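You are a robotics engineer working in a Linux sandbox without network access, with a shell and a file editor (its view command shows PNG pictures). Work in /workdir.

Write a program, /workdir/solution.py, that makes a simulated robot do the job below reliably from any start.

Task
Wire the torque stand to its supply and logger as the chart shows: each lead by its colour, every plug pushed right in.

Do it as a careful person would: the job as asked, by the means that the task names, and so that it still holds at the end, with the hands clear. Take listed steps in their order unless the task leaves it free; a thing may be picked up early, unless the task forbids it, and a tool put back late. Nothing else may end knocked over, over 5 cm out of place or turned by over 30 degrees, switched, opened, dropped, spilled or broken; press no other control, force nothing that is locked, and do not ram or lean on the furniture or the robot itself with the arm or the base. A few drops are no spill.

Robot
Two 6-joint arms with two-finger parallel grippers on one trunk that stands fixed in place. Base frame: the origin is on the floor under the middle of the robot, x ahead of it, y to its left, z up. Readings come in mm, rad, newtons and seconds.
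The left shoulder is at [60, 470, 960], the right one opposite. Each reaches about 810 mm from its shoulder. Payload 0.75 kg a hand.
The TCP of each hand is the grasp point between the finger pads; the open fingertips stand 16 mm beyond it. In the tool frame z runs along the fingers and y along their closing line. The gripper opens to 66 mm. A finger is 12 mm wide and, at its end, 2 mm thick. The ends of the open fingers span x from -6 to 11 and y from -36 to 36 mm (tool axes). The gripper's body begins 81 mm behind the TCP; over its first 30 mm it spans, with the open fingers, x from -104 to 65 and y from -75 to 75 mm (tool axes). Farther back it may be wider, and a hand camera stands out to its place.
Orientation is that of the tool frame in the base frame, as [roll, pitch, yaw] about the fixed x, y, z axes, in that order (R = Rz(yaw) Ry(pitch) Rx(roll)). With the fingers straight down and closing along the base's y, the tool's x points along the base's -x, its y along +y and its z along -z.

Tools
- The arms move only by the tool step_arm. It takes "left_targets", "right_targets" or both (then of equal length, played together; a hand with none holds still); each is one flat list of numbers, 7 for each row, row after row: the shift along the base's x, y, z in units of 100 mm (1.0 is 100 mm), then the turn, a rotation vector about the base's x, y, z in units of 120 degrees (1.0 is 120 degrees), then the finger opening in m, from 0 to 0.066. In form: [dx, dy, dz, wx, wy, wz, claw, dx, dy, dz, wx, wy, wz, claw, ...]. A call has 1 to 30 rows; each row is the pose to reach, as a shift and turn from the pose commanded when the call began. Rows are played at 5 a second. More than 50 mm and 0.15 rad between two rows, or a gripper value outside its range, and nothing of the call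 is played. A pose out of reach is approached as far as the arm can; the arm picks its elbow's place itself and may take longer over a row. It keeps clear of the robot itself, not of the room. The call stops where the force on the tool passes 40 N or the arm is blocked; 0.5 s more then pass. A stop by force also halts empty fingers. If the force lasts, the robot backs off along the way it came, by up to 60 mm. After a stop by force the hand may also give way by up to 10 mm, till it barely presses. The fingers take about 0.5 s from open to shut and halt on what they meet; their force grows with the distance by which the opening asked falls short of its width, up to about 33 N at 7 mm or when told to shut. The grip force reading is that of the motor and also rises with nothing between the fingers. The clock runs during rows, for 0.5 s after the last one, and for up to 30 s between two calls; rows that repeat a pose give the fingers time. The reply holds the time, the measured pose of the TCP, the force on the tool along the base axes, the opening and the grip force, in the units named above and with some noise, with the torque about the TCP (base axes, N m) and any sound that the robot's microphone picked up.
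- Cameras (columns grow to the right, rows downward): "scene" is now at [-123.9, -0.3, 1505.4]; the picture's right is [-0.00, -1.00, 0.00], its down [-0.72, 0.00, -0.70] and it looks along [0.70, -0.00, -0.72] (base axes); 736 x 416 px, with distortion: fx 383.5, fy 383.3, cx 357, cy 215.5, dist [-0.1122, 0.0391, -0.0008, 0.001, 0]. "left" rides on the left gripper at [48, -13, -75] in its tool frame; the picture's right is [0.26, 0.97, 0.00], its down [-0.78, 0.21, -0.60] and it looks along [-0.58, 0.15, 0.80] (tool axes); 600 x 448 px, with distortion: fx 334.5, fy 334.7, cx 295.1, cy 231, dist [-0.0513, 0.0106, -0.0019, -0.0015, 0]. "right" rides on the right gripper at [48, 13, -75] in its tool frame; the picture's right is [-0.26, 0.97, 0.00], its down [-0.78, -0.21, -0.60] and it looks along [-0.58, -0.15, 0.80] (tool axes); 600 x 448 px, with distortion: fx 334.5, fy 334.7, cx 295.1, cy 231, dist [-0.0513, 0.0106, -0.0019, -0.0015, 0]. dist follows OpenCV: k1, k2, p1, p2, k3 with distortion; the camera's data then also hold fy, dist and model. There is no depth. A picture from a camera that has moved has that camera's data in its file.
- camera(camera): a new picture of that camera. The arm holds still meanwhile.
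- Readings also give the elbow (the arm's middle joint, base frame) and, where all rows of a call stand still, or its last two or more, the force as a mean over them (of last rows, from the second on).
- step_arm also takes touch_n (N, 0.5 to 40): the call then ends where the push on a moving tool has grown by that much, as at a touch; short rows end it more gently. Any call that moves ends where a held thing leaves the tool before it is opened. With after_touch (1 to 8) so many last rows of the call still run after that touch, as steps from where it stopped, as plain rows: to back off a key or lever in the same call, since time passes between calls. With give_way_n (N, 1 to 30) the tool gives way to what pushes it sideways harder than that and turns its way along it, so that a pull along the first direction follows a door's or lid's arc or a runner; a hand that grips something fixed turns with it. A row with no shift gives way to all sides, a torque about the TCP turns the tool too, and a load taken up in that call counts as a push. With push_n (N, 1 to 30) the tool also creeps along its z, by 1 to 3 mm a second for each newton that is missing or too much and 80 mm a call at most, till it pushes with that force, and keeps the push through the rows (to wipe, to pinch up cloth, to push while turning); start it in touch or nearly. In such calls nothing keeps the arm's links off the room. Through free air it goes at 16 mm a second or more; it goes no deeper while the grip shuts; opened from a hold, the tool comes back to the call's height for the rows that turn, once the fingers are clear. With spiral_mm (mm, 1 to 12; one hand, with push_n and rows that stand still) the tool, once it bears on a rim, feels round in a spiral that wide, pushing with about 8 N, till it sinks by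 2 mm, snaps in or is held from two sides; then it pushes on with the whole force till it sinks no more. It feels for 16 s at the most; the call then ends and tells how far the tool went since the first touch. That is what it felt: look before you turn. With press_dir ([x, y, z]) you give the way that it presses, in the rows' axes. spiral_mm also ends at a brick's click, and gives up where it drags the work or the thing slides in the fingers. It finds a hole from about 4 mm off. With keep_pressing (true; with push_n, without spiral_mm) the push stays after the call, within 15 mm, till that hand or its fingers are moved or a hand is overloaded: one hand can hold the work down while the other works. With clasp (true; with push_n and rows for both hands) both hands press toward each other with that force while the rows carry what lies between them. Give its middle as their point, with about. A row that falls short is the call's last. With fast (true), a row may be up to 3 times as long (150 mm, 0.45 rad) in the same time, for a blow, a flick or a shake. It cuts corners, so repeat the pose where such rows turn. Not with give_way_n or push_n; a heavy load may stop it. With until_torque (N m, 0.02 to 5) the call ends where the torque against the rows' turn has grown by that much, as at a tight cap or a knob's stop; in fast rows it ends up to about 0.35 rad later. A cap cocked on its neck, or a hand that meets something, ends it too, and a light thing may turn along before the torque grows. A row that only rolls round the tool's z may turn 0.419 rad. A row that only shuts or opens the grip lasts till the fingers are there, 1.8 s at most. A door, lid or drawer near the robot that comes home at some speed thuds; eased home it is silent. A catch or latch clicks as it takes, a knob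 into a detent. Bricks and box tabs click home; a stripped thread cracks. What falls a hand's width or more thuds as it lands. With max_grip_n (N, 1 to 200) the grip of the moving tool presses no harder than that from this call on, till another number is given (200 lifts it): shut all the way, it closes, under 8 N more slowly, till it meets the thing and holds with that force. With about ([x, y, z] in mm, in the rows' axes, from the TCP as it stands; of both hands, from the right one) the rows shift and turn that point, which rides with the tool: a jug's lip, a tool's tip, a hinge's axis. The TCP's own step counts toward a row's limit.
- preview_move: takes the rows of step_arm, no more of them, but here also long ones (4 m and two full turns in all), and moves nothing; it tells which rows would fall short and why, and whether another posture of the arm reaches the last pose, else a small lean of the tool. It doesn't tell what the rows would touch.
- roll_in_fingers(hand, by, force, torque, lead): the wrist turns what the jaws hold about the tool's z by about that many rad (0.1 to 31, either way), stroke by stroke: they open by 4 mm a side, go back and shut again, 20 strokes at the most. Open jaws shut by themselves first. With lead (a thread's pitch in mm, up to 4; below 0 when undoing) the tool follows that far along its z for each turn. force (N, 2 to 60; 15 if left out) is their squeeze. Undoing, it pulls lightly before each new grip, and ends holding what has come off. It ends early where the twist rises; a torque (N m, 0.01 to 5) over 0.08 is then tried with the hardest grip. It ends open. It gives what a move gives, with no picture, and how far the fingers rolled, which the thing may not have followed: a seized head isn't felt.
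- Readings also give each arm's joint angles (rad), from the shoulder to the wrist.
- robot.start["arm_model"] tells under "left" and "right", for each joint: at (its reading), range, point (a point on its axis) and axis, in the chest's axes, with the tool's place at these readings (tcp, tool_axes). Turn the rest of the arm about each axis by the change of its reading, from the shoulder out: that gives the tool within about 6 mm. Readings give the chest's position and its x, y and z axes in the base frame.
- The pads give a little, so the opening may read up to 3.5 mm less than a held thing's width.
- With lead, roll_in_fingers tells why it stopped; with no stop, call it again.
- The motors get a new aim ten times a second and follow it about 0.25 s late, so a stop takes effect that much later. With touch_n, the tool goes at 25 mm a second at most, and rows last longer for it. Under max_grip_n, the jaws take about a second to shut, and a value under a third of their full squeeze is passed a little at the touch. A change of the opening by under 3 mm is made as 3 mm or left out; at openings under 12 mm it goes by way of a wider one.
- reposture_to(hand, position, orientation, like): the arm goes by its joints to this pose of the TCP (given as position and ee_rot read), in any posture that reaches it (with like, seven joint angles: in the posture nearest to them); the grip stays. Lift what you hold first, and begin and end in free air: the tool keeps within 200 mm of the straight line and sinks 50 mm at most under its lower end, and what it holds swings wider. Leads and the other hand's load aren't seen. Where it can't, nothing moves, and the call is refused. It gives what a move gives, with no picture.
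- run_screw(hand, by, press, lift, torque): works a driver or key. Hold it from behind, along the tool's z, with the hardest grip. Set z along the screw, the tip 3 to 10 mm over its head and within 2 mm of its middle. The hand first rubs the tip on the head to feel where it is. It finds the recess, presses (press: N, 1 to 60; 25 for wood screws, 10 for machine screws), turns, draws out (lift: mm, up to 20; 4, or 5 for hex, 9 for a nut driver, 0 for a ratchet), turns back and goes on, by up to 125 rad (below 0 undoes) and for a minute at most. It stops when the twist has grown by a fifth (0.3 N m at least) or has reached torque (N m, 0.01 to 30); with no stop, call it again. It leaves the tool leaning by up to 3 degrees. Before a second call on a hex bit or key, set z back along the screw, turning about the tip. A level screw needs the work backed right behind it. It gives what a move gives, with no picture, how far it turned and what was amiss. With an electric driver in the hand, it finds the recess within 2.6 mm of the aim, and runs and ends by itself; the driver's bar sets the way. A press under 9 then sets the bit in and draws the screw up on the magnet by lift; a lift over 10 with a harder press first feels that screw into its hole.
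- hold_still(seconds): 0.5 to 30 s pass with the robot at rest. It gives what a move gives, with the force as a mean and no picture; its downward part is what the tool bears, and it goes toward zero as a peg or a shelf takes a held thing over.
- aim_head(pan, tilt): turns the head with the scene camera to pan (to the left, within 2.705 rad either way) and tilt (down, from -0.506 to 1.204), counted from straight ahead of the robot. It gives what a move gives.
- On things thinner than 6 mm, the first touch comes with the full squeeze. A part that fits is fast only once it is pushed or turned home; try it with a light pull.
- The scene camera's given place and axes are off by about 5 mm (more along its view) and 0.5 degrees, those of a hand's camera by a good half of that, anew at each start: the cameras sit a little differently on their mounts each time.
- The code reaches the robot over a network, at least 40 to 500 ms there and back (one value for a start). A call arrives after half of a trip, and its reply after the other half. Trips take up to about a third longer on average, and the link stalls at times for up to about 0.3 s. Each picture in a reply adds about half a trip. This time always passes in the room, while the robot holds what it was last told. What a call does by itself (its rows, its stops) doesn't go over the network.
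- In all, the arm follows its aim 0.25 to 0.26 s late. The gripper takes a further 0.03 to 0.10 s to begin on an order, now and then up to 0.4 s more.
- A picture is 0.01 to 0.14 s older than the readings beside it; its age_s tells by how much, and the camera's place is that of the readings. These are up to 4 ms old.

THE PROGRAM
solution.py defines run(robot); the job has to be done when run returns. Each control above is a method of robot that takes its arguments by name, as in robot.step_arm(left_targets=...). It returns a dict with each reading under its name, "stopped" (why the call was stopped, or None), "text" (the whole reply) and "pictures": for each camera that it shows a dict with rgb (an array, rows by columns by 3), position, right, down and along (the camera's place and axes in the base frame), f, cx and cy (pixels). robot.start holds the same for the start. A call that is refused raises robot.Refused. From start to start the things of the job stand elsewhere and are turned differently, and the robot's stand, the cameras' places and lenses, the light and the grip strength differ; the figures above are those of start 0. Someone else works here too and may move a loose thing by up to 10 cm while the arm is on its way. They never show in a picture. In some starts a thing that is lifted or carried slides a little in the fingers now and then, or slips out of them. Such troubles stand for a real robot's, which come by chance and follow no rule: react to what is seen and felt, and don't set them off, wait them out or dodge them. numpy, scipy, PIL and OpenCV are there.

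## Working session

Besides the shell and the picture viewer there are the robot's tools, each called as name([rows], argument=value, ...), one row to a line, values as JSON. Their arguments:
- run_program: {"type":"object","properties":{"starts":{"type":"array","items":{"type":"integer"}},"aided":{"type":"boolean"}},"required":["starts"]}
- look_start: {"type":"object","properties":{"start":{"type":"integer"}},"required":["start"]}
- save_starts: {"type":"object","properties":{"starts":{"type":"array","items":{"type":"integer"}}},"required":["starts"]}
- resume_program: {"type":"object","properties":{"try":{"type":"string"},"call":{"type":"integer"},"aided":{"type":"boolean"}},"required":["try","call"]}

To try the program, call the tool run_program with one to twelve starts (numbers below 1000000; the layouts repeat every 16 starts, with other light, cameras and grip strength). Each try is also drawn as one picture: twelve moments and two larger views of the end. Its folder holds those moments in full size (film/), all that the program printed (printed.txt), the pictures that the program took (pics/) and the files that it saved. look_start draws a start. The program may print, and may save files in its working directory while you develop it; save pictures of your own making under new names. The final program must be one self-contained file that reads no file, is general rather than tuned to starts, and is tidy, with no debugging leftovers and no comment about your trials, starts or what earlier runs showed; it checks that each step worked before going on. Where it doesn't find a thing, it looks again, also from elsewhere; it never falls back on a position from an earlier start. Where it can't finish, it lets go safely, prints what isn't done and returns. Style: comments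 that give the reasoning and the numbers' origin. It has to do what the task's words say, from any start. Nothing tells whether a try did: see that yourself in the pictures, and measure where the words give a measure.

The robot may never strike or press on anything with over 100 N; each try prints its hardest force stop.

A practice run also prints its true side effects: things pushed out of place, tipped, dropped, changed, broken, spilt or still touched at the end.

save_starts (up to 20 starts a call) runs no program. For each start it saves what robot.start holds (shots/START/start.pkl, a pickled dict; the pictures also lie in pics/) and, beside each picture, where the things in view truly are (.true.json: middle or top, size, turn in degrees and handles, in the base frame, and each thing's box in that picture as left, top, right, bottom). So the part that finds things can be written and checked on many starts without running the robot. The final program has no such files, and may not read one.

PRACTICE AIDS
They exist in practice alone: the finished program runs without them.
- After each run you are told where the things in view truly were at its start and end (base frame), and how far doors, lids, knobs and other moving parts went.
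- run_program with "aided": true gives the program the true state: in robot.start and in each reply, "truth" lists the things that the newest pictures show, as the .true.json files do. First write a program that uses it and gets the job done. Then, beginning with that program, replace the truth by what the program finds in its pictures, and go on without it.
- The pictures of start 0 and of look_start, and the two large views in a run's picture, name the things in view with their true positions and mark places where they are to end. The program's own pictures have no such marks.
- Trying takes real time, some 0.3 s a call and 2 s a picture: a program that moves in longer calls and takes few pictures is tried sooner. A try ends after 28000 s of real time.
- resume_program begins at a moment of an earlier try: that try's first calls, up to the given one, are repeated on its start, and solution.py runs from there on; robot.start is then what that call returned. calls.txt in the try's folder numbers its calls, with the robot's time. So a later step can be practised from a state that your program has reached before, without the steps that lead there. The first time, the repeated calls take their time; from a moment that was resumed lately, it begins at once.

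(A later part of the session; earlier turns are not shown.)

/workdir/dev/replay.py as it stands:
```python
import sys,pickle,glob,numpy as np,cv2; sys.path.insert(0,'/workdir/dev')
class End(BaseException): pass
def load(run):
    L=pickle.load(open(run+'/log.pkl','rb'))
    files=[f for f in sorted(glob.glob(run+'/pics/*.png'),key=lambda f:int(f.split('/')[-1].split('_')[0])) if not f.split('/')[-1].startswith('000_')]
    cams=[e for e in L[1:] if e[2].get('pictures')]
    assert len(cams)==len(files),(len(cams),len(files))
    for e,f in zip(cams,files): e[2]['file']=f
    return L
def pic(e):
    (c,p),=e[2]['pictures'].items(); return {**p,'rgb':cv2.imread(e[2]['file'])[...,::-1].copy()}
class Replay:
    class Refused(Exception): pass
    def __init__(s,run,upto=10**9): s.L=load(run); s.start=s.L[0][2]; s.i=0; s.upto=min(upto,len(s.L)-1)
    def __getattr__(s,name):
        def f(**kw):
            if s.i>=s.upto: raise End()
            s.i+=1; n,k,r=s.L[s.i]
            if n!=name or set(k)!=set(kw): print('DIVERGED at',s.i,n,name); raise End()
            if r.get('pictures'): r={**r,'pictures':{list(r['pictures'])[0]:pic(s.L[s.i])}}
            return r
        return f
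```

```bash
cd /workdir; cat src/70_plugs* src/75_cords*; cat dev/wrap.py dev/build.py dev/ck.py dev/sm.sh dev/ed.py; ls dev
```

```text
# ---------------------------------------------------------------- seeing plugs

# A plug's frame lies in the middle of its body's front face, with x along the pin. The body is an
# octagon, and a cone leads from it to the cord. The sizes were fitted to close pictures.
BODY_WIDTH, BODY_LENGTH, PLUG_LENGTH = 13.0, 27.0, 39.5
CONE_RADII = (4.4, 2.8)
CORD_RADIUS = 2.0
PINS = {"red": (10.0, 2.0), "blue": (10.0, 2.0),              # length and radius
        "black": (14.0, 1.3), "yellow": (14.0, 1.3), "white": (14.0, 1.3)}


def prism(sides, *rings):
    """The corners of a body of rings (x, radius) round the x axis, with a flat side down."""
    angles = (np.arange(sides) + 0.5) * 2 * np.pi / sides
    return np.array([(x, radius * np.sin(a), radius * np.cos(a)) for x, radius in rings for a in angles])


def plug_pieces(colour):
    """Body, cone, pin and the first stretch of cord."""
    corner, (length, radius) = BODY_WIDTH / 2 / np.cos(np.pi / 8), PINS[colour]
    return [prism(8, (0, corner), (-BODY_LENGTH, corner)),
            prism(24, (-BODY_LENGTH, CONE_RADII[0]), (-PLUG_LENGTH, CONE_RADII[1])),
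            prism(16, (0, radius), (length - 1, radius), (length, radius - 1)),
            prism(12, (-PLUG_LENGTH, CORD_RADIUS + 0.2), (-PLUG_LENGTH - 12, CORD_RADIUS + 1))]


def finger_pieces(opening):
    """The last 36 mm of the left and the right finger in the grip frame, as fitted to their outlines."""
    finger = np.array([(-5, 0, 0), (5, 0, 0), (-5, 1.64, 0), (5, 1.64, 0),
                       (-17, 3.27, -36), (-17, 3.67, -36), (12.4, 3.67, -36), (12.4, 17.1, -36)])
    return [(finger + Y * opening / 2) * [1, side, 1] for side in (1, -1)]


def ramp(value, low, high):
    return np.clip((value - low) / (high - low), 0, 1)


def greenness(rgb):
    """How much a colour looks like the bench's mat, from 0 to 1."""
    r, g, b = np.moveaxis(rgb + 4, -1, 0)
    return ramp(g / r, 1.15, 1.35) * ramp(g / b, 1.03, 1.15)


def likeness(rgb, colour, mat):
    """How much each pixel looks like a plug of this colour, from 0 to 1; `mat` is the mat's brightness."""
    r, g, b = np.moveaxis(rgb + 6, -1, 0)
    top, least = np.maximum(np.maximum(r, g), b), np.minimum(np.minimum(r, g), b)
    if colour == "red":
        return ramp(r / np.maximum(g, b), 1.3, 2.0)
    if colour == "blue":
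        return ramp(b / r, 1.4, 2.0) * ramp(b / g, 1.05, 1.35)
    if colour == "yellow":
        return ramp(g / b, 1.6, 2.3) * ramp(r / g, 0.8, 1.0) * ramp(g / r, 0.5, 0.65)
    if colour == "white":
        return ramp(least / top, 0.6, 0.75) * ramp(top / mat, 0.6, 0.9)
    return (1 - greenness(rgb)) * ramp(least / top, 0.45, 0.6) * (1 - ramp(top / mat, 0.6, 0.9))


def mat_brightness(view):
    green = view.rgb[::4, ::4][greenness(view.rgb[::4, ::4]) > 0.9]
    return float(np.percentile(green[:, 1], 65)) if len(green) > 50 else 110.0


def inside(pixels, corners, margin):
    """Which pixels lie within `margin` of the convex hull of some corners."""
    hull = cv2.convexHull(np.float32(corners))
    return np.array([cv2.pointPolygonTest(hull, (float(x), float(y)), True) > -margin for x, y in pixels], bool)


def outline(view, pieces, used, covers=(), gap=2.0):
    """Points along the joint outline of convex pieces.

    Gives each point as weights of all the pieces' corners, and its outward normal in the picture.
    `covers` are further pieces that may hide the outline.
    """
    corners = [view.project(piece) for piece in list(pieces) + list(covers)]
    first = np.cumsum([0] + [len(piece) for piece in pieces])
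    weights, normals = [], []
    for k in used:
        a = cv2.convexHull(np.float32(corners[k]), returnPoints=False).ravel()
        b = np.roll(a, -1)
        edges = corners[k][b] - corners[k][a]
        lengths = np.linalg.norm(edges, axis=1) + 1e-9
        ends = np.cumsum(lengths)
        along = np.arange(gap / 2, ends[-1], gap)
        edge = np.searchsorted(ends, along)
        part = 1 - (ends[edge] - along) / lengths[edge]
        pixels = corners[k][a[edge]] + part[:, None] * edges[edge]
        free = np.ones(len(along), bool)
        for m, other in enumerate(corners):
            if m != k:
                free &= ~inside(pixels, other, 2.0)
        weight = np.zeros((len(along), first[-1]))
        weight[np.arange(len(along)), first[k] + a[edge]] = 1 - part
        weight[np.arange(len(along)), first[k] + b[edge]] = part
        normal = edges[edge, ::-1] * [1, -1] / lengths[edge, None]
        normal *= np.sign(((pixels - corners[k].mean(0)) * normal).sum(1))[:, None]
        weights.append(weight[free])
        normals.append(normal[free])
    return np.vstack(weights), np.vstack(normals)


def find_edges(view, pixels, normals, reach, belongs):
    """Where along each normal a thing ends, to a fraction of a pixel; nan where no such edge shows.

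    `belongs` tells of colours how much they look like the thing.
    """
    if not len(pixels):
        return np.zeros(0)
    steps = np.arange(-reach - 3, reach + 3.01, 0.5)
    profile = view.sample(pixels[:, None] + steps[:, None] * normals[:, None])
    windows = np.lib.stride_tricks.sliding_window_view(np.nan_to_num(profile), 13, axis=1)
    own, beyond = windows[..., :3].mean(-1), windows[..., -3:].mean(-1)
    # The best place is where the thing's colour ends and the colour changes fastest.
    drop = belongs(own) - belongs(beyond)
    change = np.linalg.norm(windows[..., 4] - windows[..., 8], axis=-1)
    best = (ramp(drop, 0.2, 0.6) * change * (1 - 0.3 * (steps[6:-6] / reach) ** 2)).argmax(1)
    pick = np.arange(len(pixels)), best
    contrast = own[pick] - beyond[pick]
    # A blurred edge mixes two colours: summing the thing's share over the window tells where it lies.
    share = np.einsum("ncs,nc->ns", windows[pick] - beyond[pick][..., None], contrast)
    share /= (contrast ** 2).sum(1)[:, None] + 1e-6
    offset = (share[:, 2:-2].sum(1) - 4.5) / 2
    good = ((drop[pick] > 0.35) & (np.linalg.norm(contrast, axis=1) > 14) & (np.abs(offset) < 1)
            & np.isfinite(profile).all((1, 2)))
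    return np.where(good, steps[6:-6][best] + offset, np.nan)


Fit = namedtuple("Fit", "pose share")


def fit_outline(view, pieces, used, belongs, pose, spread, covers, reaches, keep_range):
    """Refine a pose until the pieces' outline lies on the picture's edges.

    `spread` is how far the pose may be off, as three shifts and three turns in its own axes. The outline
    tells the distance only by its size, and dark things look thin; `keep_range` leaves the distance as it is.
    Gives the pose and the share of the outline that was found there.
    """
    corners, spread, values = np.vstack(pieces), np.array(spread, float), np.zeros(6)
    middle = pieces[0].mean(0)
    ray = middle - pose.inverse()(view.pose.p)
    farther = np.r_[ray, np.cross(middle, ray)] / norm(ray) * spread
    prior = np.eye(6) + keep_range * np.outer(farther, farther) / 0.1 ** 2
    for reach in reaches:
        now = pose @ nudge(values * spread)
        weights, normals = outline(view, [now(piece) for piece in pieces], used, covers)
        points = weights @ corners
        pixels = view.project(now(points))
        found = find_edges(view, pixels, normals, reach, belongs)
        ok = np.isfinite(found)
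        if ok.sum() < 12:
            return Fit(pose, 0.0)
        edges = pixels[ok] + found[ok, None] * normals[ok]

        def misses(values):
            return ((view.project((pose @ nudge(values * spread))(points[ok])) - edges) * normals[ok]).sum(1)

        for _ in range(6):
            miss = misses(values)
            J = np.array([(misses(values + step) - miss) / 1e-3 for step in np.eye(6) * 1e-3]).T
            # Neighbouring points err alike, so each counts as if it were a pixel off; far ones count less.
            weight = 1 / (1 + (miss / (0.25 * reach)) ** 2)
            values = values - np.linalg.solve((J.T * weight) @ J + prior, (J.T * weight) @ miss + prior @ values)
    share = np.sum(np.abs(misses(values)) < 0.8) / len(pixels)
    return Fit(pose @ nudge(values * spread), float(share))


def fingers_in(view):
    return [view.arm.grip(view.q)(piece) for piece in finger_pieces(view.width)]


def fit_plug(view, colour, pose, spread, held=False, reaches=(8, 4, 2, 1.5), keep_range=False):
    mat = mat_brightness(view)

    def plastic(rgb):
        return likeness(rgb, colour, mat)

    # Of a held plug, only the finger on the camera's side hides a part.
    covers = fingers_in(view)
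    if held:
        covers = [covers[int(view.arm.mount.p[1] < 0)]]
    # The pin mirrors its surroundings, so only body and cone are fitted.
    return fit_outline(view, plug_pieces(colour), (0, 1), plastic, pose, spread, covers, reaches, keep_range)


# What speaks for a plug at a place, as (x, y, weight) in its frame: its colour on body, cone and cord,
# and none of it beside and ahead. Seen at a slant the body looks wider, hence the room round it.
PLUG_PATTERN = np.array(
    [(x, y, 1 / 12) for x in (-3, -10, -17, -24) for y in (-4, 0, 4)] + [(x, 0, 0.1) for x in (-33, -40, -48)]
    + [(x, side * y, -0.09) for x, y in ((-3, 12), (-13, 12), (-24, 12), (-38, 8), (-48, 8)) for side in (1, -1)]
    + [(x, y, -0.1) for x, y in ((10, 5), (10, -5), (14, 0), (21, 0), (27, 0))])

# How each colour differs from the mat in the head's pictures, in units of the mat's green.
FAR_COLOURS = {"red": (1.6, -0.6, -0.35), "blue": (0.0, 0.05, 1.4), "yellow": (2.2, 1.35, -0.15), "white": (1.9, 1.45, 1.7)}

Sighting = namedtuple("Sighting", "pose score")


def far_likeness(view, colour, cord=False):
    """The share of a colour in each pixel, and of a pin's glint. From the head both mix with the mat."""
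    green = np.float32(greenness(view.rgb) > 0.9)
    cover = cv2.GaussianBlur(green, (0, 0), 7) + 1e-4
    mat = cv2.GaussianBlur(view.rgb * green[..., None], (0, 0), 7) / cover[..., None] + 1
    change = (view.rgb - mat) / mat[..., 1:2]
    shares, agreements = {}, {}
    for which, difference in FAR_COLOURS.items():
        wanted = np.minimum(difference, np.maximum(235 - mat, 20) / mat[..., 1:2])      # bright things saturate
        size = np.linalg.norm(wanted, axis=2)
        shares[which] = (change * wanted).sum(2) / size ** 2
        agreements[which] = shares[which] * size / (np.linalg.norm(change, axis=2) + 1e-3)
    best = np.max(list(agreements.values()), 0)
    if colour == "black":
        # A thin cord or a shadow is dark too, but keeps some of the mat's green.
        lost = 1 - (view.rgb[..., 1] - view.rgb[..., 0]) / np.maximum(mat[..., 1] - mat[..., 0], 1)
        share = (ramp(lost + 0.2 * cord, 0.35, 0.9) * ramp(-change[..., 1], 0.1, 0.3) * (1 - ramp(change[..., 0], 0.15, 0.35))
                 * (1 - ramp(agreements["blue"], 0.0, 0.3)))
    else:
        # A cord is under two pixels wide, so its colour is the weaker and less pure.
        share = np.clip(shares[colour] * (1 + cord), 0, 1.1) * ramp(best + 0.25 * cord, 0.8, 0.93) * (agreements[colour] == best)
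    glint = ramp(np.minimum(change[..., 0], change[..., 2] + 0.1), 0.05, 0.5)
    return np.float32(np.where(cover > 0.15, share, np.nan)), np.float32(glint)


def search_plugs(view, chance, places, height, glint=None):
    """The likeliest plugs at some places on a level plane, best first. `chance` is the picture's likeness."""
    places = np.c_[places, np.full(len(places), height)]
    likely = view.sample(view.project(places), chance) > 0.45
    places = places[likely][::1 + likely.sum() // 2500]
    if not len(places):
        return []

    def seen(image, spots, yaw, unknown):
        spots = np.c_[np.add(spots, [BODY_LENGTH / 2, 0]), np.zeros(len(spots))] @ turn(Z * yaw).T
        return np.nan_to_num(view.sample(view.project(places[:, None] + spots), image), nan=unknown)

    yaws = np.radians(np.arange(-180, 180, 6))
    scores = np.array([seen(chance, PLUG_PATTERN[:, :2], yaw, 0.4) @ PLUG_PATTERN[:, 2] for yaw in yaws])
    if glint is not None:
        scores += [0.4 * np.maximum(seen(glint, [(8, 0), (11, 0), (9, 7), (9, -7)], yaw, 0) @ [0.5, 0.5, -0.5, -0.5], 0)
                   for yaw in yaws]
    score, yaw, found = scores.max(0), yaws[scores.argmax(0)], []
    while len(found) < 5 and score.max() > 0.3:
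        i = score.argmax()
        found.append(Sighting(flat_pose(*places[i], yaw[i]) @ Pose((BODY_LENGTH / 2, 0, 0)), float(score[i])))
        score[block_distance(found[-1].pose.inverse()(places), (-40, 0, 0), (5, 0, 0)) < 12] = 0
    return found


STRIP = grid(np.arange(-BENCH_FRONT, -12, 2.0), np.arange(-560, 560, 2.0))      # from the bench's edge to the panels


def plugs_from_head(view, colour, room):
    """The plugs of a colour that lie before the panels."""
    chance, glint = far_likeness(view, colour)
    for name in CHART[colour]:
        if name in room.filled:
            corners = view.project(room.socket(name)(np.vstack(plug_pieces(colour))))
            cv2.fillConvexPoly(chance, np.int32(cv2.convexHull(np.float32(corners)) + 0.5), 0.0)
    places = room.row(np.c_[STRIP, np.zeros(len(STRIP))])[:, :2]
    return search_plugs(view, chance, places, room.bench + BODY_WIDTH / 2, glint if colour == "black" else None)


def near_likeness(view, colour):
    """A hand picture's likeness to a colour. What the fingers hide is unknown; they go on as a fan out of the picture."""
    chance = np.float32(likeness(view.rgb, colour, mat_brightness(view)))
    for piece in fingers_in(view):
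        corners = view.project(piece)
        cv2.fillConvexPoly(chance, np.int32(cv2.convexHull(np.float32(
            np.vstack([corners, 4 * corners[4:] - 3 * corners[:4].mean(0)])))), np.nan)
    return chance


def fit_lying(view, colour, pose, error):
    """Fit a plug on the bench. Black merges with its own shadow, so its outline says nothing of its height."""
    return fit_plug(view, colour, pose, [error, error, 0.6 * error, 0.2, 0.01 if colour == "black" else 0.06, 0.035 * error],
                    reaches=(12, 8, 4, 2, 1.5)[error < 3:], keep_range=colour == "black")


def plug_from_hand(view, colour, near, radius, bench):
    """The pose of the plug nearest to a place, or None if there is none within some distance."""
    places = grid(*[np.arange(-radius, radius + 1, 1.75)] * 2)
    places = places[np.linalg.norm(places, axis=1) <= radius] + near[:2]
    found = []
    for seen in search_plugs(view, near_likeness(view, colour), places, bench + BODY_WIDTH / 2)[:3]:
        fit = fit_lying(view, colour, seen.pose, 4)
        if seen.score > 0.55 and fit.share > 0.15 and seen.score + fit.share > 1.15:
            found.append(lying(fit.pose, view, bench))
    return min(found, key=lambda plug: norm(body_middle(plug)[:2] - near[:2]), default=None)


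def body_middle(plug):
    return plug((-BODY_LENGTH / 2, 0, 0))


def lying(plug, view, bench):
    """A fitted plug, level and at the bench's distance; only one that is clearly higher lies on a cord."""
    middle, height = body_middle(plug), bench + BODY_WIDTH / 2
    if middle[2] < height + 1.8:
        middle = middle + (middle - view.pose.p) * (height - middle[2]) / (middle[2] - view.pose.p[2])
    return flat_pose(*middle, plug.yaw) @ Pose((BODY_LENGTH / 2, 0, 0))


# ---------------------------------------------------------------- seeing cords


def cord_from_head(view, colour, row):
    """The places on the bench where the head sees a lead, and the lengths of the short steps between them."""
    places = row(np.c_[STRIP, np.full(len(STRIP), CORD_RADIUS)])[(STRIP[:, 0] > 8 - BENCH_FRONT) & (STRIP[:, 0] < -16)]
    places = places[view.sample(view.project(places), far_likeness(view, colour, cord=True)[0]) > 0.3][::2]
    tree = cKDTree(places)
    # A step may bridge another cord or plug that lies on this one.
    return places, tree.sparse_distance_matrix(tree, 18.0).tocsr()


def along_cord(places, steps, start):
    """How far each place is from the one nearest to `start`, along the cord; -1 where there is no way."""
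    lengths = dijkstra(steps, indices=np.linalg.norm(places[:, :2] - start[:2], axis=1).argmin())
    return np.where(np.isfinite(lengths), lengths, -1.0)


def cord_spot(middle, direction, bench):
    """The pose of a plug whose grip would be at this place of a cord."""
    return flat_pose(*middle[:2], bench + BODY_WIDTH / 2, np.arctan2(direction[1], direction[0])) @ Pose(GRIP_AT * X)


def cord_from_hand(view, colour, spot, bench):
    """The spot on a cord nearest to where the head saw it."""
    aim = spot(-GRIP_AT * X)
    places = grid(*[np.arange(-36, 37, 1.0)] * 2) + aim[:2]
    chance = view.sample(view.project(np.c_[places, np.full(len(places), bench + CORD_RADIUS)]), near_likeness(view, colour))
    places = places[chance > 0.6]
    if len(places) < 40:
        raise Trouble(f"no {colour} cord where one was seen")
    near = places[np.linalg.norm(places - places[np.linalg.norm(places - aim[:2], axis=1).argmin()], axis=1) < 11]
    direction = np.linalg.svd(near - near.mean(0), full_matrices=False)[2][0]
    return cord_spot(near.mean(0), direction if direction @ spot.R[:2, 0] > 0 else -direction, bench)

import pickle as _pk, time as _tm, traceback as _tb, builtins as _bi, io as _io, base64 as _b64, zlib as _zl, copyreg as _cr
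_out=[]; _log=[]; _base=[0]; _cks={}
def note(*a): _out.append('[%d] '%(len(_log)-1+_base[0])+" ".join(np.array2string(x,precision=2,suppress_small=True,max_line_width=200) if isinstance(x,np.ndarray) else '%.2f'%x if isinstance(x,(float,np.floating)) else str(x) for x in a))
class _Enough(BaseException): pass
def print(*a):
    note('PRINT',*a)
    if 'again' not in str(a): _bi.print(*a)
    elif sum('again' in l for l in _out)>=_MAXT: raise _Enough()
_MAXT=globals().get("_MAXT",9)
class _P(_pk.Pickler):
    def persistent_id(s,o):
        if isinstance(o,_Proxy): return 'robot'
        if isinstance(o,type) and globals().get(o.__name__) is o and o.__module__==Pose.__module__: return o.__name__
        if isinstance(o,np.ndarray) and o.size>100000: return 'none'
def checkpoint(job,tag=''):
    f=_io.BytesIO(); _P(f).dump(job); n=len(_log)-1+_base[0]; _cks[n]=_zl.compress(f.getvalue()); _log[-1][2]['ck']=tag
def restore(robot,blob=None):
    class U(_pk.Unpickler):
        def persistent_load(s,k): return robot if k=='robot' else None if k=='none' else globals()[k]
    return U(_io.BytesIO(_zl.decompress(blob or _b64.b64decode(_CK[1])))).load()
class _Proxy:
    def __init__(s, robot): s._r=robot; s.start=robot.start; s.Refused=robot.Refused; _log.append(('start',None,robot.start)); s.last=robot.start
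    def __getattr__(s, name):
        def f(**kw):
            if len(_log)>1200: raise _Enough()
            r=getattr(s._r,name)(**kw); s.last=r
            k=dict(r)
            if k.get('pictures'): k['pictures']={c:{**p,'rgb':None} for c,p in k['pictures'].items()}
            _log.append((name,kw,k))
            if r.get('stopped'): note('STOPPED',r['stopped'][:150])
            for l in r.get('text','').split('\n'):
                if any(w in l for w in ('sound','click','thud','heard','microphone','snap','out of reach')): note('TEXT',l[:200])
            return r
        return f
_run=run
def run(robot):
    t=_tm.time()
    if '_CK' in globals(): _base[0]=_CK[0]
    try: _run(_Proxy(robot))
    except _Enough: _bi.print('dev: stopped after troubles')
    except Exception: note(_tb.format_exc()); _bi.print(_tb.format_exc()[-600:])
    finally:
        note('real',_tm.time()-t,'cpu',_tm.process_time())
        _pk.dump(_log,open('log.pkl','wb')); _pk.dump(_cks,open('cks.pkl','wb')); open('out.txt','w').write('\n'.join(_out)+'\n')
import sys, glob, re, pickle, base64
# build.py [dev files...] [run:call] -> solution.py;   lines ending in "#DEV" are dropped from the final file
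parts=sorted(glob.glob('/workdir/src/*.py'))
txt=''.join(open(p).read() for p in parts).rstrip()+'\n'
open('/workdir/dev/prog.py','w').write(txt+'\ndef note(*a): pass\ndef checkpoint(*a): pass\n')
args=sys.argv[1:]; ck=''
if args==['final']: open('/workdir/solution.py','w').write(''.join(l for l in txt.splitlines(True) if not l.rstrip().endswith('#DEV')))
elif args:
    if ':' in args[-1]:
        run,n=args.pop().split(':'); C=pickle.load(open(f'/workdir/runs/{run}/cks.pkl','rb'))
        if int(n) not in C: sys.exit('checkpoints: %s'%sorted(C))
        ck='_CK=(%d,%r)\n'%(int(n),base64.b64encode(C[int(n)]))
    open('/workdir/solution.py','w').write(txt+'\n'+ck+''.join(open('/workdir/dev/'+f).read()+'\n' for f in [a for a in args if a!='dev']+['wrap.py']))
from off import *
import io,zlib,types
def restore(run,n,L):
    C=pickle.load(open(run+'/cks.pkl','rb')); k=max(k for k in C if k<=n); rob=Fake(L[0][2])
    class U(pickle.Unpickler):
        def persistent_load(s,key): return rob if key=='robot' else None if key=='none' else getattr(prog,key)
    return U(io.BytesIO(zlib.decompress(C[k]))).load(),rob,k
class Run:
    "a run with the job state of its checkpoints"
    def __init__(s,run):
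        s.run=run=run if run.startswith('runs') else 'runs/'+run; s.L=load(run); s.C=sorted(pickle.load(open(run+'/cks.pkl','rb')))
        s.cams=[i for i,e in enumerate(s.L) if e[0]=='camera']
    def at(s,i):
        "job, view of the last picture at or before call i"
        L=s.L; i=max(k for k in s.cams if k<=i); job,rob,k=restore(s.run,max(i,s.C[0]),L); h=L[i][1]['camera']
        if h=='scene': v=View(pic(L[i])); v.pose=v.pose@job.head_error; return job,v
        a=job.arms[h=='right']; j=max(k for k in range(i) if 'left_position' in L[k][2]); a.take_in(L[j][2]); rob.e=L[i]
        return job,a.look()
def gam(v,g=0.55):
    w=types.SimpleNamespace(**v.__dict__); w.rgb=255*(v.rgb/255)**g; return w
#!/bin/bash
# sm.sh RUNNUMBER [starts]: short story of each try
r=$1; shift; ds=$(ls -d /workdir/runs/${r}_start*); [ $# -gt 0 ] && ds=$(for s in $@; do echo /workdir/runs/${r}_start$s; done)
for d in $ds; do python3 - $d <<'P'
import sys,re
d=sys.argv[1]; o=d.split('/')[-1]+':'
for l in open(d+'/out.txt'):
    w=l.split()
    if len(w)<2: continue
    if w[1]=='==': o+='\n  '+w[0]+' '+' '.join(w[2:]).replace('[ ','[').replace(' 6.5]',']').replace('. ',' ').replace('.00','') if w[2]=='fetch' else ' %s%s%s'%(w[0],w[2][:3],w[3][0].upper())
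    elif 'snap' in l: o+='+'
    elif w[1]=='MISS': o+='m'
    elif w[1]=='rest': o+='~'
    elif 'SLID' in l: o+='s'
    elif w[1]=='STOPPED' and 'as much as was asked' not in l: o+=' STOP'+w[0]
    elif w[1]=='PRINT': o+=' «'+' '.join(w[2:]).replace('; looking again','')+'»'
    elif w[1]=='Traceback': o+=' CRASH'
    elif w[1]=='seat' and float(w[-2])>2.8: o+=' gap'+w[0]+w[-2]
print(o)
P
done
def _p(f): return '/workdir/'+(f if '.' in f else 'src/'+f+'.py')
def sub(f,a,b):
    f=_p(f); s=open(f).read(); assert a in s,(f,a); open(f,'w').write(s.replace(a,b))
def between(f,a,b,new):
    f=_p(f); s=open(f).read(); i=s.index(a); j=s.index(b,i) if b else len(s); open(f,'w').write(s[:i]+new+s[j:])
b1.py
b2.py
b3.py
b4.py
base.py
build.py
cam.py
ck.py
e1.py
e2.py
e3.py
e4.py
e5.py
e6.py
e7.py
e8.py
ed.py
ev.py
f1.py
heads.py
k1.py
k2.py
kin.py
lg.py
mont.py
off.py
prog.py
replay.py
sc.py
sil.py
sm.sh
st.py
t1.py
t10.py
t11.py
t12.py
t13.py
t14.py
t15.py
t16.py
t17.py
t18.py
t19.py
t2.py
t20.py
t21.py
t22.py
t23.py
t24.py
t25.py
t26.py
t27.py
t28.py
t29.py
t3.py
t4.py
t5.py
t6.py
t7.py
t8.py
t9.py
v.py
wrap.py
x1.py
x2.py
x3.py
x4.py
xc.py
```

```bash
cd /workdir; dev/sm.sh 021; cat dev/off.py dev/v.py dev/heads.py
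```

```text
021_start0: [63]whiRmm+ [126]blaLs~ [146]redLm+ [200]redL+ [239]bluL+ [284]blaL~ [308]yelRmm+ [366]yelR+ [409]whiR+ [452]bluL+ [497]blaL «something is in the way beside the black plug» [511]blaLmm «the black plug doesn't go into SUPPLY MON; laying it down again»~ [588]blaR+ [633]blaL+ gap[698]2.96 «all five leads are wired»
021_start1: [61]whiR+ [104]whiR «another lead lies on the white plug» [110]yelR+ [152]whiRs~ [173]whiR+ [212]yelR+ [259]blaR+ [306]redL+ [348]redLs+ [389]blaL+ [432]bluL «something is in the way beside the blue plug» [449]bluL «something is in the way beside the blue plug» [464]bluL «no blue plug where one was seen» [470]bluL «something is in the way beside the blue plug» [490]bluLss+ [533]bluL «no clear way for the left arm» [535]bluL «no clear way for the left arm»
  [537] fetch blue left [-181 240 2.] 221.98 [-137.93 166.72 2 ]
  [552] fetch blue left [-169 160 2.] 193.35 [-95.06 118.07 2 ]
  [566] fetch blue left [-171 152 2.] 201.91 [-97.06 110.07 2 ] [580]bluL «the left hand can't get at the blue plug»
  [586] fetch blue left [-147 130 2.] 243.25 [-105.07 203.94 2 ] [599]bluL «no blue plug where one was seen»
021_start12: [65]redLmm+ [126]redL+ [169]whiR+ [210]blaRsmmmmmmmmm+ [344]whiR+ [386]yelR+ [430]yelR+ [472]bluL~ [492]bluL+ [536]blaL+ [577]bluL+ «all five leads are wired»
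021_start5: [63]blaL+ [111]redLm+ [162]redL+ [203]bluLm+ [253]bluL+ [294]whiR+ [339]whiRs~ [361]blaR+ [406]whiR+ [446]yelR+ [490]yelR+ «all five leads are wired»
021_start6: [64]whiR «another lead lies on the white plug» [70]bluLs «the left arm does not reach; laying it down again»~ [92]blaL+ [132]blaL~ [154]blaR+ [204]redLmmmmmm «the red plug doesn't go into STAND MOTOR; laying it down again»~ [312]redL+ [353]redLm+ [426]bluL+ [471]bluRmm+ [533]whiR «something is in the way beside the white plug» [547]yelR «something is in the way beside the yellow plug» [561]yelRmmmmmmmm+ [681]yelR «something is in the way beside the yellow plug» [695]yelR «something is in the way beside the yellow plug» [709]whiRmmmmm+ [792]whiRmmmmmmmmmmmm «the white plug doesn't go into STAND TORQUE; laying it down again»~ [923]yelR «another lead lies on the yellow plug»
021_start8: [65]redL+ [109]redL+ [153]yelR+ [195]whiR «another lead lies on the white plug» [201]yelR+ [244]bluL+ [288]blaR+ [332]bluLm+ [385]blaL gap[427]4.63 [431]whiR+ [476]whiR+ gap[524]4.29 «all five leads are wired»
import sys,os; sys.path.insert(0,'/workdir/dev')
from replay import *
import prog; from prog import *
np.set_printoptions(precision=2,suppress=True,linewidth=220)
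class Fake:
    def __init__(s,st): s.start=st
    def camera(s,camera): return {'pictures':{camera:pic(s.e)}}
def session(run,ncal=11,fresh=False):
    "calibrates offline; returns arms, cal, L and a function giving the view of call i"
    L=load(run); rob=Fake(L[0][2]); A={h:Arm(rob,h) for h in ('left','right')}
    def view(i):
        h=L[i][1]['camera']
        if h=='scene': return View(pic(L[i]))
        j=max(k for k in range(i) if 'left_position' in L[k][2]); A[h].take_in(L[j][2]); rob.e=L[i]; return A[h].look()
    cams=[i for i,e in enumerate(L) if e[0]=='camera']; f=run+'/cal.pkl'
    if os.path.exists(f) and not fresh:
        boxes,values=pickle.load(open(f,'rb')); cal=Calibration(list(A.values()),Pose(*boxes)); cal.values=values
        arms,cal.room.boxes=cal.unpack(values)
        for a,(z,m) in arms.items(): a.zero,a.mount=z,m
    else:
        cal=Calibration(list(A.values()),find_row(view(cams[0])))
        for h in A:
            g=0
            for i in cams:
                if L[i][1]['camera']==h and g<ncal and 'target' not in L[i][2]: g+=bool(cal.add(view(i),45 if g<2 else 20))
        pickle.dump(((cal.first_row.p,cal.first_row.R),cal.values),open(f,'wb'))
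    return A,cal,L,view
def true_pose(t): return flat_pose(*t['centre'],np.radians(t['yaw']+(-90 if t['name'][:3] in ('red','blu') else 90)))
def crop(v,c,r,z,polys=(),dots=(),gain=1.):
    x,y=int(c[0])-r,int(c[1])-r; M=np.array([[z,0,-z*x+(z-1)/2],[0,z,-z*y+(z-1)/2]],float)
    im=cv2.warpAffine(np.clip(v.rgb[...,::-1]*gain,0,255).astype(np.uint8),M,(int(2*r*z),int(2*r*z)),flags=cv2.INTER_CUBIC)
    for p in polys: cv2.polylines(im,[np.int32((cv2.convexHull(np.float32(p))[:,0]@M[:,:2].T+M[:,2])*16)],True,(255,0,255),1,16,4)
    for p in dots: cv2.circle(im,tuple(np.int32((M[:,:2]@p+M[:,2])*16)),16,(0,255,255),-1,16,4)
    return im[::-1,::-1].copy() if hasattr(v,'arm') else im
def sheet(ims,cols,f='/workdir/tmp/a.png'):
    ims=list(ims); ims+=[ims[0]*0]*(-len(ims)%cols); cv2.imwrite(f,np.vstack([np.hstack(ims[i:i+cols]) for i in range(0,len(ims),cols)]))
import sys,pickle,glob,cv2,numpy as np
# v.py run zoom cols x,y,w,h call call ... : the last picture at or before each call
run='/workdir/runs/'+sys.argv[1]; z=float(sys.argv[2]); cols=int(sys.argv[3]); x,y,w,h=map(int,sys.argv[4].split(','))
def index(run):
    L=pickle.load(open(run+'/log.pkl','rb')); n=int(open(run+'/calls.txt').read().split('\n')[-2].split()[0]); base=n-(len(L)-1)
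    files=[f for f in sorted(glob.glob(run+'/pics/*.png'),key=lambda f:int(f.split('/')[-1].split('_')[0])) if not f.split('/')[-1].startswith('000_')]
    cams=[i+base for i,e in enumerate(L) if i and e[2].get('pictures')]; return dict(zip(cams,files[-len(cams):]))
I=index(run); ims=[]
for a in sys.argv[5:]:
    if a.startswith('0') and '_' in a: I=index('/workdir/runs/'+a); continue
    ks=[k for k in I if int(a.split('-')[0])<=k<=int(a.split('-')[1])] if '-' in a else [max(k for k in I if k<=int(a))]
    for k in ks:
        im=cv2.imread(I[k]); im=im if 'scene' in I[k] else im[::-1,::-1]
        im=cv2.resize(im[y:y+h,x:x+w] if 'scene' not in I[k] else cv2.resize(im[120:340,130:620],(w,w*220//490)),None,fx=z,fy=z,interpolation=cv2.INTER_CUBIC if z>1 else cv2.INTER_AREA)
        o=np.zeros((round(h*z),round(w*z),3),np.uint8); im=im[:o.shape[0],:o.shape[1]]; o[:im.shape[0],:im.shape[1]]=im
        cv2.putText(o,str(k),(3,12),0,.45,(0,255,255),1); ims.append(o)
ims+=[ims[0]*0]*(-len(ims)%cols); cv2.imwrite('/workdir/tmp/a.png',np.vstack([np.hstack(ims[i:i+cols]) for i in range(0,len(ims),cols)]))
import sys; from ck import *
# heads.py cols run [run...] : the head's pictures, drawn as seen from above
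cols=int(sys.argv[1]); ims=[]
for a in sys.argv[2:]:
    run,*rg=a.split(':'); R=Run(run); lo,hi=map(int,rg[0].split('-')) if rg else (0,9999)
    for i in R.cams:
        if R.L[i][1]['camera']=='scene' and i>=R.C[0] and lo<=i<=hi:
            job,v=R.at(i); s=1.6; xs=np.arange(90,-260,-s); ys=np.arange(500,-500,-s)
            P=np.stack([*np.meshgrid(xs,ys,indexing='ij'),np.full((len(xs),len(ys)),5.)],-1)
            im=np.clip(np.nan_to_num(v.sample(v.project(job.room.row(P))))[...,::-1]*1.2,0,255).astype(np.uint8).copy()
            cv2.putText(im,f'{run[4:]} {i}',(3,14),0,.5,(0,255,255),1); ims.append(im)
sheet(ims,cols)
```

```bash
cd /workdir; sed -n 1,400p runs/021_start6/out.txt | grep -v '^\[[0-9]*\]   ' | cut -c1-170 | sed -n 1,230p
```

```text
[33] left views 11 0.99
[62] right views 11 0.99
[64] == white right STAND TORQUE [-153.  -234.     6.5] 96.00
[66] hover [-4.55 -1.31  0.  ] 2.37 (0.38, 0.0, 0.0, False)
[66] PRINT another lead lies on the white plug; looking again
[70] == blue left STAND BRAKE [-83.  138.    6.5] -60.00
[72] hover [ 0.04 -1.54  0.  ] 5.44 (0.38, 0.0, 0.0, False)
[72] landing [0. 0. 0. 0. 0. 0. 0. 0. 0. 0. 0.]
[74] near [-0.2   0.65 -0.07] 1.00 z 6.57 offset 0
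[77] down [-0.82  1.48  0.18] [-3.96  3.12  1.82]
[78] shut 11.90
[80] load [ 0.2  -0.21  0.1 ] [ 0.11  0.25 -0.08] 0.74  11.90
[82] slid? 0.36 0.91 [-2.24 -0.18  3.07] [  1.11 -31.72   0.22]
[82] load [-2.24 -0.18  3.07] [  1.11 -31.72   0.22] 0.91 SLID 11.90
[82] PRINT the left arm does not reach; laying it down again
[82] rest at [-68.5   36.26   6.5 ] 60.40 0.00
[92] == black left SUPPLY MON [-179.   142.     6.5] 90.00
[94] hover [-4.62  7.07  0.  ] 14.25 (0.38, 0.0, 0.0, False)
[94] landing [0.   0.   0.   0.01 0.   0.02 0.   0.05 0.   0.08 0.  ]
[96] near [-0.38 -0.2  -0.1 ] 0.65 z 6.44 offset 0
[99] down [ 0.61 -0.92  0.46] [ 1.25 -1.96  1.74]
[100] shut 11.90
[102] load [ 0.03 -0.35 -0.08] [-0.02  0.08  0.05] 0.37  11.90
[104] load [-0.02  0.11 -0.05] [0.14 0.06 0.71] 0.39  11.90
[107] load [ 0.01 -0.01 -0.02] [0.25 0.04 0.27] 0.36  11.90
[107] marks [-0.16 -0.07] [ 0.06 -0.04] [-0.06  0.02] [-0.03 -0.02] [-0.02  0.15]
[108] step -5 [-6.31 -5.25 -0.6 ] [-4.56  2.99  1.68]
[109] step -2.50 [-3.92 -4.61 -0.45] [-4.74  3.22  1.1 ]
[110] step -0.50 [-0.74 -7.05  1.52] [-6.7   3.45  1.68]
[111] step 1.50 [-0.79 -7.13  0.83] [-11.66   4.97   3.07]
[112] press 8 [-0.8  -7.09  0.81] [-9.23  2.01  1.73] 11.90
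[112] RANGE -1.00
[115] step -5 [-6.33  1.22 -7.27] [ 4.82 -4.18 -2.79]
[116] step -2.50 [-3.91  0.01 -3.99] [-1.13  0.5  -3.27]
[117] step -0.50 [-1.25  0.03 -1.58] [ 0.01  0.11 -3.05]
[118] step 1.50 [1.22 0.03 0.43] [-4.46  2.47 -0.21]
[119] press 8 [1.38 0.17 0.38] [-10.17   2.53  -1.62] 11.90
[120] press 12 [4.36 0.36 0.14] [-10.01   2.52  -3.91] 11.90
[121] press 15 [7.11 0.39 0.24] [-9.58  0.26 -4.21] 11.90
[122] press 18 [9.31 0.45 0.35] [-13.81   2.28  -3.38] 11.90
[123] TEXT heard: snap
[123] press 21 [12.99  0.64  0.26] [-15.13   2.41  -2.08] 11.90
[124] press 24 [14.29  0.56 -0.11] [-24.02   4.46   1.16] 11.90
[128] seat SUPPLY MON 0.18 0.79
[132] == black left LOGGER CH 1 [-145.   150.     6.5] 114.00
[135] hover [-0.83 -2.13  0.  ] 4.28 (0.38, 0.0, 0.0, False)
[135] landing [0.05 0.03 0.07 0.01 0.07 0.   0.05 0.   0.02 0.   0.  ]
[137] near [0.16 0.37 0.08] 0.53 z 6.61 offset 18
[141] down [ 1.13 -1.39  1.31] [-5.25  5.59  1.3 ]
[142] shut 11.90
[144] load [-0.06 -0.32 -0.17] [ 0.1   0.17 -0.55] 0.38  11.90
[144] rest at [-93.5   86.26   6.5 ] 60.40 0.00
[154] == black right LOGGER CH 1 [-103.    80.     6.5] 102.00
[156] hover [-0.28 -5.85  0.  ] 0.85 (0.48, -0.15, -0.2, False)
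[158] hover [ 1.44 -0.25  0.  ] -0.65 (0.38, -0.3, 0.0, False)
[158] landing [0. 0. 0. 0. 0. 0. 0. 0. 0. 0. 0.]
[160] near [ 0.02 -0.01 -0.13] 0.57 z 6.42 offset 0
[163] down [0.53 0.33 0.85] [-6.5  -9.42  4.33]
[166] shut 11.90
[168] load [-0.16 -0.68 -0.12] [-0.15  0.14 -0.89] 0.51  11.90
[170] load [ 0.01  0.03 -0.  ] [1.06 0.13 0.41] 0.61  11.90
[173] load [ 0.03  0.04 -0.07] [-0.19  0.28 -0.06] 0.65  11.90
[173] marks [ 0.34 -0.46] [ 0.24 -0.28]
[174] step -5 [-5.43  6.15 -0.7 ] [-4.04 -2.87  1.84]
[175] step -2.50 [-3.32  4.56 -0.68] [-4.01 -2.92  1.46]
[176] step -0.50 [0.01 7.66 0.99] [-4.38 -2.98  0.76]
[177] step 1.50 [2.23 7.27 0.9 ] [-4.47 -3.2   0.97]
[178] press 8 [2.79 7.06 0.69] [-11.83  -4.07   0.77] 11.90
[179] press 8 [2.79 7.06 0.69] [-12.9   -3.87   0.88] 11.90
[179] RANGE 2.59
[182] step -5 [-5.84 -1.54 -8.25] [ 4.57  3.98 -2.18]
[183] step -2.50 [-3.29 -0.44 -4.64] [-0.89 -1.21 -2.87]
[184] step -0.50 [-0.64  0.13 -2.51] [-1.77 -0.96 -1.77]
[185] step 1.50 [ 0.61 -0.04 -1.51] [-3.47 -0.69 -0.95]
[186] press 8 [ 2.46 -0.56 -0.44] [-6.08 -0.93  0.46] 11.90
[187] press 8 [ 2.66 -0.61 -0.35] [-8.21 -1.85 -0.61] 11.90
[188] press 12 [ 3.93 -0.48 -0.15] [-11.64  -3.12  -2.01] 11.90
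[189] press 15 [ 6.08 -0.47 -0.19] [-9.78  0.26 -2.16] 11.90
[190] press 18 [ 7.5  -0.43 -0.16] [-13.74   0.43  -2.68] 11.90
[191] press 21 [ 8.59 -0.37 -0.29] [-18.48  -2.26  -0.58] 11.90
[192] press 24 [ 8.79 -0.46 -0.3 ] [-19.25  -0.98   0.3 ] 11.90
[193] press 27 [ 9.3  -0.56 -0.39] [-22.11   0.61  -0.47] 11.90
[194] press 30 [12.13 -0.49 -0.36] [-21.9    0.97  -2.73] 11.90
[195] TEXT heard: snap
[195] press 32 [14.06 -0.6  -0.64] [-26.47   0.81  -0.25] 11.90
[196] press 34 [14.4  -0.48 -0.58] [-33.71  -1.71   0.99] 11.90
[200] seat LOGGER CH 1 1.12 0.78
[204] == red left STAND MOTOR [-147.   268.     6.5] -120.00
[206] hover [-0.34  2.65  0.  ] 4.85 (0.38, 0.0, 0.0, False)
[206] landing [0. 0. 0. 0. 0. 0. 0. 0. 0. 0. 0.]
[208] near [ 0.47  0.27 -0.22] 0.99 z 6.53 offset 0
[211] down [0.25 0.65 0.68] [-3.67  1.69  2.18]
[212] shut 11.90
[214] load [-0.29 -0.19 -0.4 ] [ 0.97 -0.23  1.22] 0.59  11.90
[217] load [-0.29  0.25 -0.22] [ 1.39 -0.39  0.82] 0.62  11.90
[220] load [-0.02 -0.04  0.08] [ 1.79 -0.4  -0.11] 0.71  11.90
[220] marks [ 0.36 -0.17] [ 0.27 -0.25] [ 0.31 -0.15]
[221] step -5 [-4.37 -7.15  0.68] [-2.91  2.47 -0.4 ]
[222] step -2.50 [-2.53 -5.9  -1.13] [-5.55  5.75  0.8 ]
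[223] step -0.50 [ 0.07 -6.38  0.  ] [-6.15  5.44  0.72]
[224] step 1.50 [ 0.4  -7.04 -1.21] [-8.98  6.68  1.88]
[225] press 8 [ 0.5  -7.01 -1.  ] [-6.15  0.07  0.15] 11.90
[225] RANGE 0.30
[228] step -5 [ -9.05   2.96 -11.47] [ 5.41 -5.96 -2.36]
[229] step -2.50 [-3.23  1.31 -5.11] [ 0.04 -0.56 -3.  ]
[230] step -0.50 [-0.13  1.83 -2.22] [-1.57  1.09 -2.89]
[231] step 1.50 [-0.08  1.85 -2.38] [-4.21  3.37 -0.04]
[232] press 8 [ 0.39  2.13 -1.88] [-9.39  3.05 -1.67] 11.90
[233] press 8 [ 0.28  2.08 -2.  ] [-7.94  2.44  0.56] 11.90
[233] MISS [0. 0.] [ 2.08 -2.  ]
[236] step -5 [-4.51  0.29  0.4 ] [-3.26  2.57 -0.93]
[237] step -2.50 [-1.7  -1.23  2.91] [-5.84  5.23  0.65]
[238] step -0.50 [-0.3   0.04  1.13] [-2.85  2.61  1.32]
[239] step 1.50 [ 0.14 -0.44  0.36] [-6.96  5.13  0.94]
[240] press 8 [ 0.44 -0.36  0.27] [-8.39  2.09 -0.9 ] 11.90
[240] MISS [0. 0.] [-0.36  0.27]
[243] step -5 [-6.21  0.08 -2.54] [ 4.6 -5.4 -2. ]
[244] step -2.50 [-1.85 -0.81  0.2 ] [-4.99  4.89  0.77]
[245] step -0.50 [-0.58 -0.33 -0.42] [-5.74  5.17  0.61]
[246] step 1.50 [ 0.15 -0.46 -0.6 ] [-7.    5.85  1.12]
[247] press 8 [ 0.67 -0.17 -0.46] [-10.11   2.54  -1.87] 11.90
[248] press 8 [ 0.64 -0.32 -0.32] [-12.29   4.01  -0.74] 11.90
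[248] MISS [ 0.   -1.25] [-0.32 -0.32]
[251] step -5 [-6.58  0.86 -2.69] [-0.53  0.07 -2.89]
[252] step -2.50 [-3.51  1.85 -1.09] [-2.31  2.2  -1.29]
[253] step -0.50 [-0.28 -0.01  3.06] [-7.21  5.64  0.57]
[254] step 1.50 [-0.28 -0.07  3.04] [-10.45   6.67   1.66]
[255] press 8 [-0.03 -0.4   2.97] [-11.58   3.19   0.34] 11.90
[255] MISS [0.25 1.75] [-0.4   2.97]
[258] step -5 [-5.51  0.19  1.31] [-4.31  3.92  1.18]
[259] step -2.50 [-1.25 -0.85  2.11] [-5.84  5.12  1.11]
[260] step -0.50 [-0.4  -0.21 -1.25] [-5.93  5.3   0.96]
[261] step 1.50 [ 0.52 -1.14 -1.54] [-7.47  6.32  1.27]
[262] press 8 [ 1.01 -0.94 -1.55] [-9.28  2.83  0.59] 11.90
[263] press 8 [ 1.01 -0.94 -1.45] [-12.84   6.15   0.37] 11.90
[264] press 12 [ 1.32 -0.72 -1.54] [-14.5    6.16  -0.31] 11.90
[265] press 15 [ 2.82  0.32 -2.34] [-14.01   1.29  -1.08] 11.90
[266] press 18 [ 3.04  0.43 -2.41] [-21.26   5.41  -0.11] 11.90
[267] press 21 [ 3.24  0.53 -2.32] [-20.81   2.79   0.63] 11.90
[268] press 24 [ 4.1   0.86 -2.16] [-24.87   4.13  -1.79] 11.90
[269] press 27 [ 4.84  0.88 -2.02] [-29.37   4.59  -0.91] 11.90
[270] press 30 [ 5.02  0.83 -1.94] [-25.18   0.87  -1.85] 11.90
[271] press 32 [ 5.04  0.82 -1.9 ] [-29.64   4.44  -1.55] 11.90
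[272] press 34 [ 5.57  1.06 -1.77] [-30.11   1.88  -1.72] 11.90
[272] MISS [ 0.   -1.75] [-0.94 -1.45]
[275] load [-0.25 -0.42 -0.33] [ 0.98  0.08 -1.62] 0.76  11.90
[278] load [ 0.01 -0.1  -0.03] [ 0.04  0.03 -0.18] 0.80  11.90
[278] marks [ 0.18 -0.09] [ 0.13 -0.03] [ 0.11 -0.05]
[279] step -5 [-5.1  -5.82 -0.05] [-5.85  5.39  0.93]
[280] step -2.50 [-2.75 -5.8  -0.5 ] [-5.61  5.61  0.87]
[281] step -0.50 [-0.72 -6.9  -0.86] [-7.47  5.61  1.6 ]
[282] step 1.50 [-0.67 -6.97 -0.77] [-6.9   4.9   1.46]
[283] press 8 [-0.51 -6.85 -0.83] [-7.63  0.83 -0.15] 11.90
[283] RANGE -0.71
[286] step -5 [-5.09  0.4  -3.2 ] [ 5.68 -6.04 -2.45]
[287] step -2.50 [-1.2  -1.27  1.24] [-1.07  0.98 -2.72]
[288] step -0.50 [ 0.24 -0.17  0.35] [-5.26  4.3   1.  ]
[289] step 1.50 [ 0.87 -0.61 -1.25] [-7.41  5.82  2.12]
[290] press 8 [ 1.79  0.09 -0.83] [-8.76  3.64  0.61] 11.90
[291] press 8 [ 1.79  0.09 -0.83] [-9.8   3.82  0.54] 11.90
[292] press 12 [ 2.83  0.11 -1.36] [-13.45   3.9    0.22] 11.90
[293] press 15 [ 3.71 -0.03 -1.3 ] [-18.74   5.64   0.32] 11.90
[294] press 18 [ 3.97  0.17 -1.25] [-19.5    3.47   1.04] 11.90
[295] press 21 [ 4.75  0.48 -1.17] [-23.02   4.6   -1.03] 11.90
[296] press 24 [ 5.4   0.52 -1.14] [-25.92   3.91  -1.08] 11.90
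[297] press 27 [ 5.68  0.51 -1.16] [-29.16   4.69  -1.09] 11.90
[298] press 30 [ 5.89  0.46 -1.04] [-25.34  -0.19  -1.05] 11.90
[299] press 32 [ 5.92  0.5  -1.  ] [-27.83   2.64   0.05] 11.90
[300] press 34 [ 6.01  0.83 -0.93] [-27.27  -0.85  -0.64] 11.90
[300] MISS [0. 0.] [ 0.09 -0.83]
[302] PRINT the red plug doesn't go into STAND MOTOR; laying it down again
[302] rest at [-62.   75.    6.5] 0.40 0.00
[312] == red left SUPPLY OUT 1 [-83.  226.    6.5] 30.00
[314] hover [-1.74  1.1   0.  ] 5.17 (0.38, 0.0, 0.0, False)
[314] landing [0. 0. 0. 0. 0. 0. 0. 0. 0. 0. 0.]
[316] near [ 0.05  0.19 -0.46] 0.98 z 6.33 offset 0
[319] down [ 0.28 -0.31  0.52] [ 0.94 -0.75  2.12]
[320] shut 11.90
[322] load [ 0.26 -0.4   0.05] [ 0.58  0.5  -0.16] 0.85  11.90
[324] load [-0.01  0.03 -0.16] [0.11 0.43 0.16] 0.73  11.90
[327] load [-0.07  0.09 -0.22] [-0.08  0.46  0.18] 0.86  11.90
[327] marks [-0.05  0.22] [0.02 0.31]
[328] step -5 [-5.29 -6.42  0.31] [-4.9   2.47  0.84]
[329] step -2.50 [-2.72 -5.36  0.72] [-4.19  1.76  1.69]
[330] step -0.50 [-0.7  -5.64  0.75] [-4.73  2.06  1.68]
[331] step 1.50 [ 0.41 -6.53  0.26] [-8.    2.4   1.67]
[332] press 8 [ 0.54 -6.39  0.4 ] [-12.52   3.09   0.48] 11.90
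[332] RANGE 0.34
[335] step -5 [-6.11 -0.1   0.03] [ 4.18 -2.28 -2.51]
[336] step -2.50 [-3.01 -0.56  0.1 ] [-4.32  2.06  1.26]
[337] step -0.50 [-0.03 -0.43  0.01] [-5.36  2.23  1.28]
[338] step 1.50 [ 1.16 -0.79 -0.28] [-7.77  2.3   1.38]
[339] press 8 [ 2.66 -0.18 -0.17] [-10.17   1.89  -0.01] 11.90
[340] press 8 [ 3.17 -0.04 -0.36] [-12.53   3.14   0.42] 11.90
[341] press 12 [ 3.81 -0.13 -0.  ] [-12.69   0.96  -0.37] 11.90
[342] press 15 [ 4.63  0.15 -0.28] [-17.86   2.42  -0.37] 11.90
[343] press 18 [ 5.61  0.22 -0.07] [-20.87   0.68   1.15] 11.90
[344] TEXT heard: snap
[344] press 21 [ 8.17 -0.08 -0.19] [-21.05   2.44  -1.75] 11.90
[345] press 24 [ 9.61  0.07 -0.22] [-23.19   1.35   0.39] 11.90
[349] seat SUPPLY OUT 1 0.09 0.94
[353] == red left STAND MOTOR [-79.   78.    6.5] -36.00
[355] hover [3.11 2.11 0.  ] 3.95 (0.38, 0.0, 0.0, False)
[355] landing [0. 0. 0. 0. 0. 0. 0. 0. 0. 0. 0.]
[357] near [-0.24  0.34 -0.31] 1.00 z 6.82 offset 0
[360] down [1.08 0.99 0.31] [-3.74  5.26  2.96]
[361] shut 11.90
[363] load [ 0.4  -0.19  0.33] [-0.38  0.35 -0.37] 0.70  11.90
[365] load [-0.05  0.02 -0.1 ] [-0.37  0.22 -0.15] 0.84  11.90
[368] load [-0.1  -0.05 -0.21] [-0.51  0.36 -0.09] 0.80  11.90
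[368] marks [ 0.06 -0.07] [ 0.03 -0.06] [ 0.08 -0.1 ]
[369] step -5 [-4.54 -6.55  0.32] [-5.05  5.36  1.09]
[370] step -2.50 [-1.29 -4.89 -0.24] [-5.2   5.36  1.  ]
[371] step -0.50 [-1.29 -4.89 -0.24] [-4.84  4.54  0.84]
[372] step 1.50 [-0.44 -3.57 -1.31] [-5.56  5.63  1.37]
[373] press 8 [ 1.27 -3.87  0.03] [-8.03  2.91  0.51] 11.90
[374] press 8 [ 1.27 -3.87 -0.07] [-12.91   7.14   2.25] 11.90
[374] RANGE 1.07
[377] step -5 [-7.03  3.65 -9.93] [ 5.17 -6.04 -2.48]
[378] step -2.50 [-2.97  0.45 -2.15] [-1.93  1.88 -2.89]
[379] step -0.50 [-1.96 -1.01 -0.2 ] [-2.59  2.24 -2.23]
[380] step 1.50 [0.54 0.08 0.37] [-5.03  4.83  0.59]
[381] press 8 [1.65 0.96 0.91] [-6.45  2.21  0.57] 11.90
[382] press 8 [1.74 1.11 0.89] [-8.26  2.87  0.25] 11.90
[383] press 12 [1.88 1.18 0.79] [-11.18   1.22   1.  ] 11.90
[384] press 15 [2.08 1.04 1.09] [-15.81   4.57  -2.  ] 11.90
[385] press 18 [2.27 0.94 0.99] [-14.6    0.27  -1.65] 11.90
[386] press 21 [2.27 1.03 0.99] [-19.14   2.26   0.15] 11.90
[387] press 24 [2.47 1.06 0.89] [-20.6    1.61  -0.4 ] 11.90
[388] press 27 [4.25 0.49 0.69] [-20.01  -1.41  -2.93] 11.90
```

```bash
cd /workdir; grep -l spiral -r dev bak src 2>/dev/null; ls runs; grep -h spiral runs/*/calls.txt | head -20; grep -n spiral dev/*.py | cut -c1-260
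```

```text
dev/e4.py
002_start1
003_start0
004_start0
004_start1
004_start2
004_start3
004_start4
004_start5
004_start6
004_start7
005_start0
006_start0
007_start0
007_start16
008_start0
009_start0
009_start16
009_start32
010_start0
011_start0
011_start7
012_start0
012_start7
013_start7
014_start10
014_start11
014_start12
014_start13
014_start14
014_start15
014_start7
014_start8
014_start9
015_start0
016_start0
017_start0
018_start0
019_start0
019_start12
019_start8
020_start0
020_start1
020_start12
020_start8
021_start0
021_start1
021_start12
021_start5
021_start6
021_start8
dev/e4.py:19:        r = g.shift('left', [0,0,0], n=3, push_n=25, spiral_mm=5, press_dir=[1,0,0]); txt(r)
```

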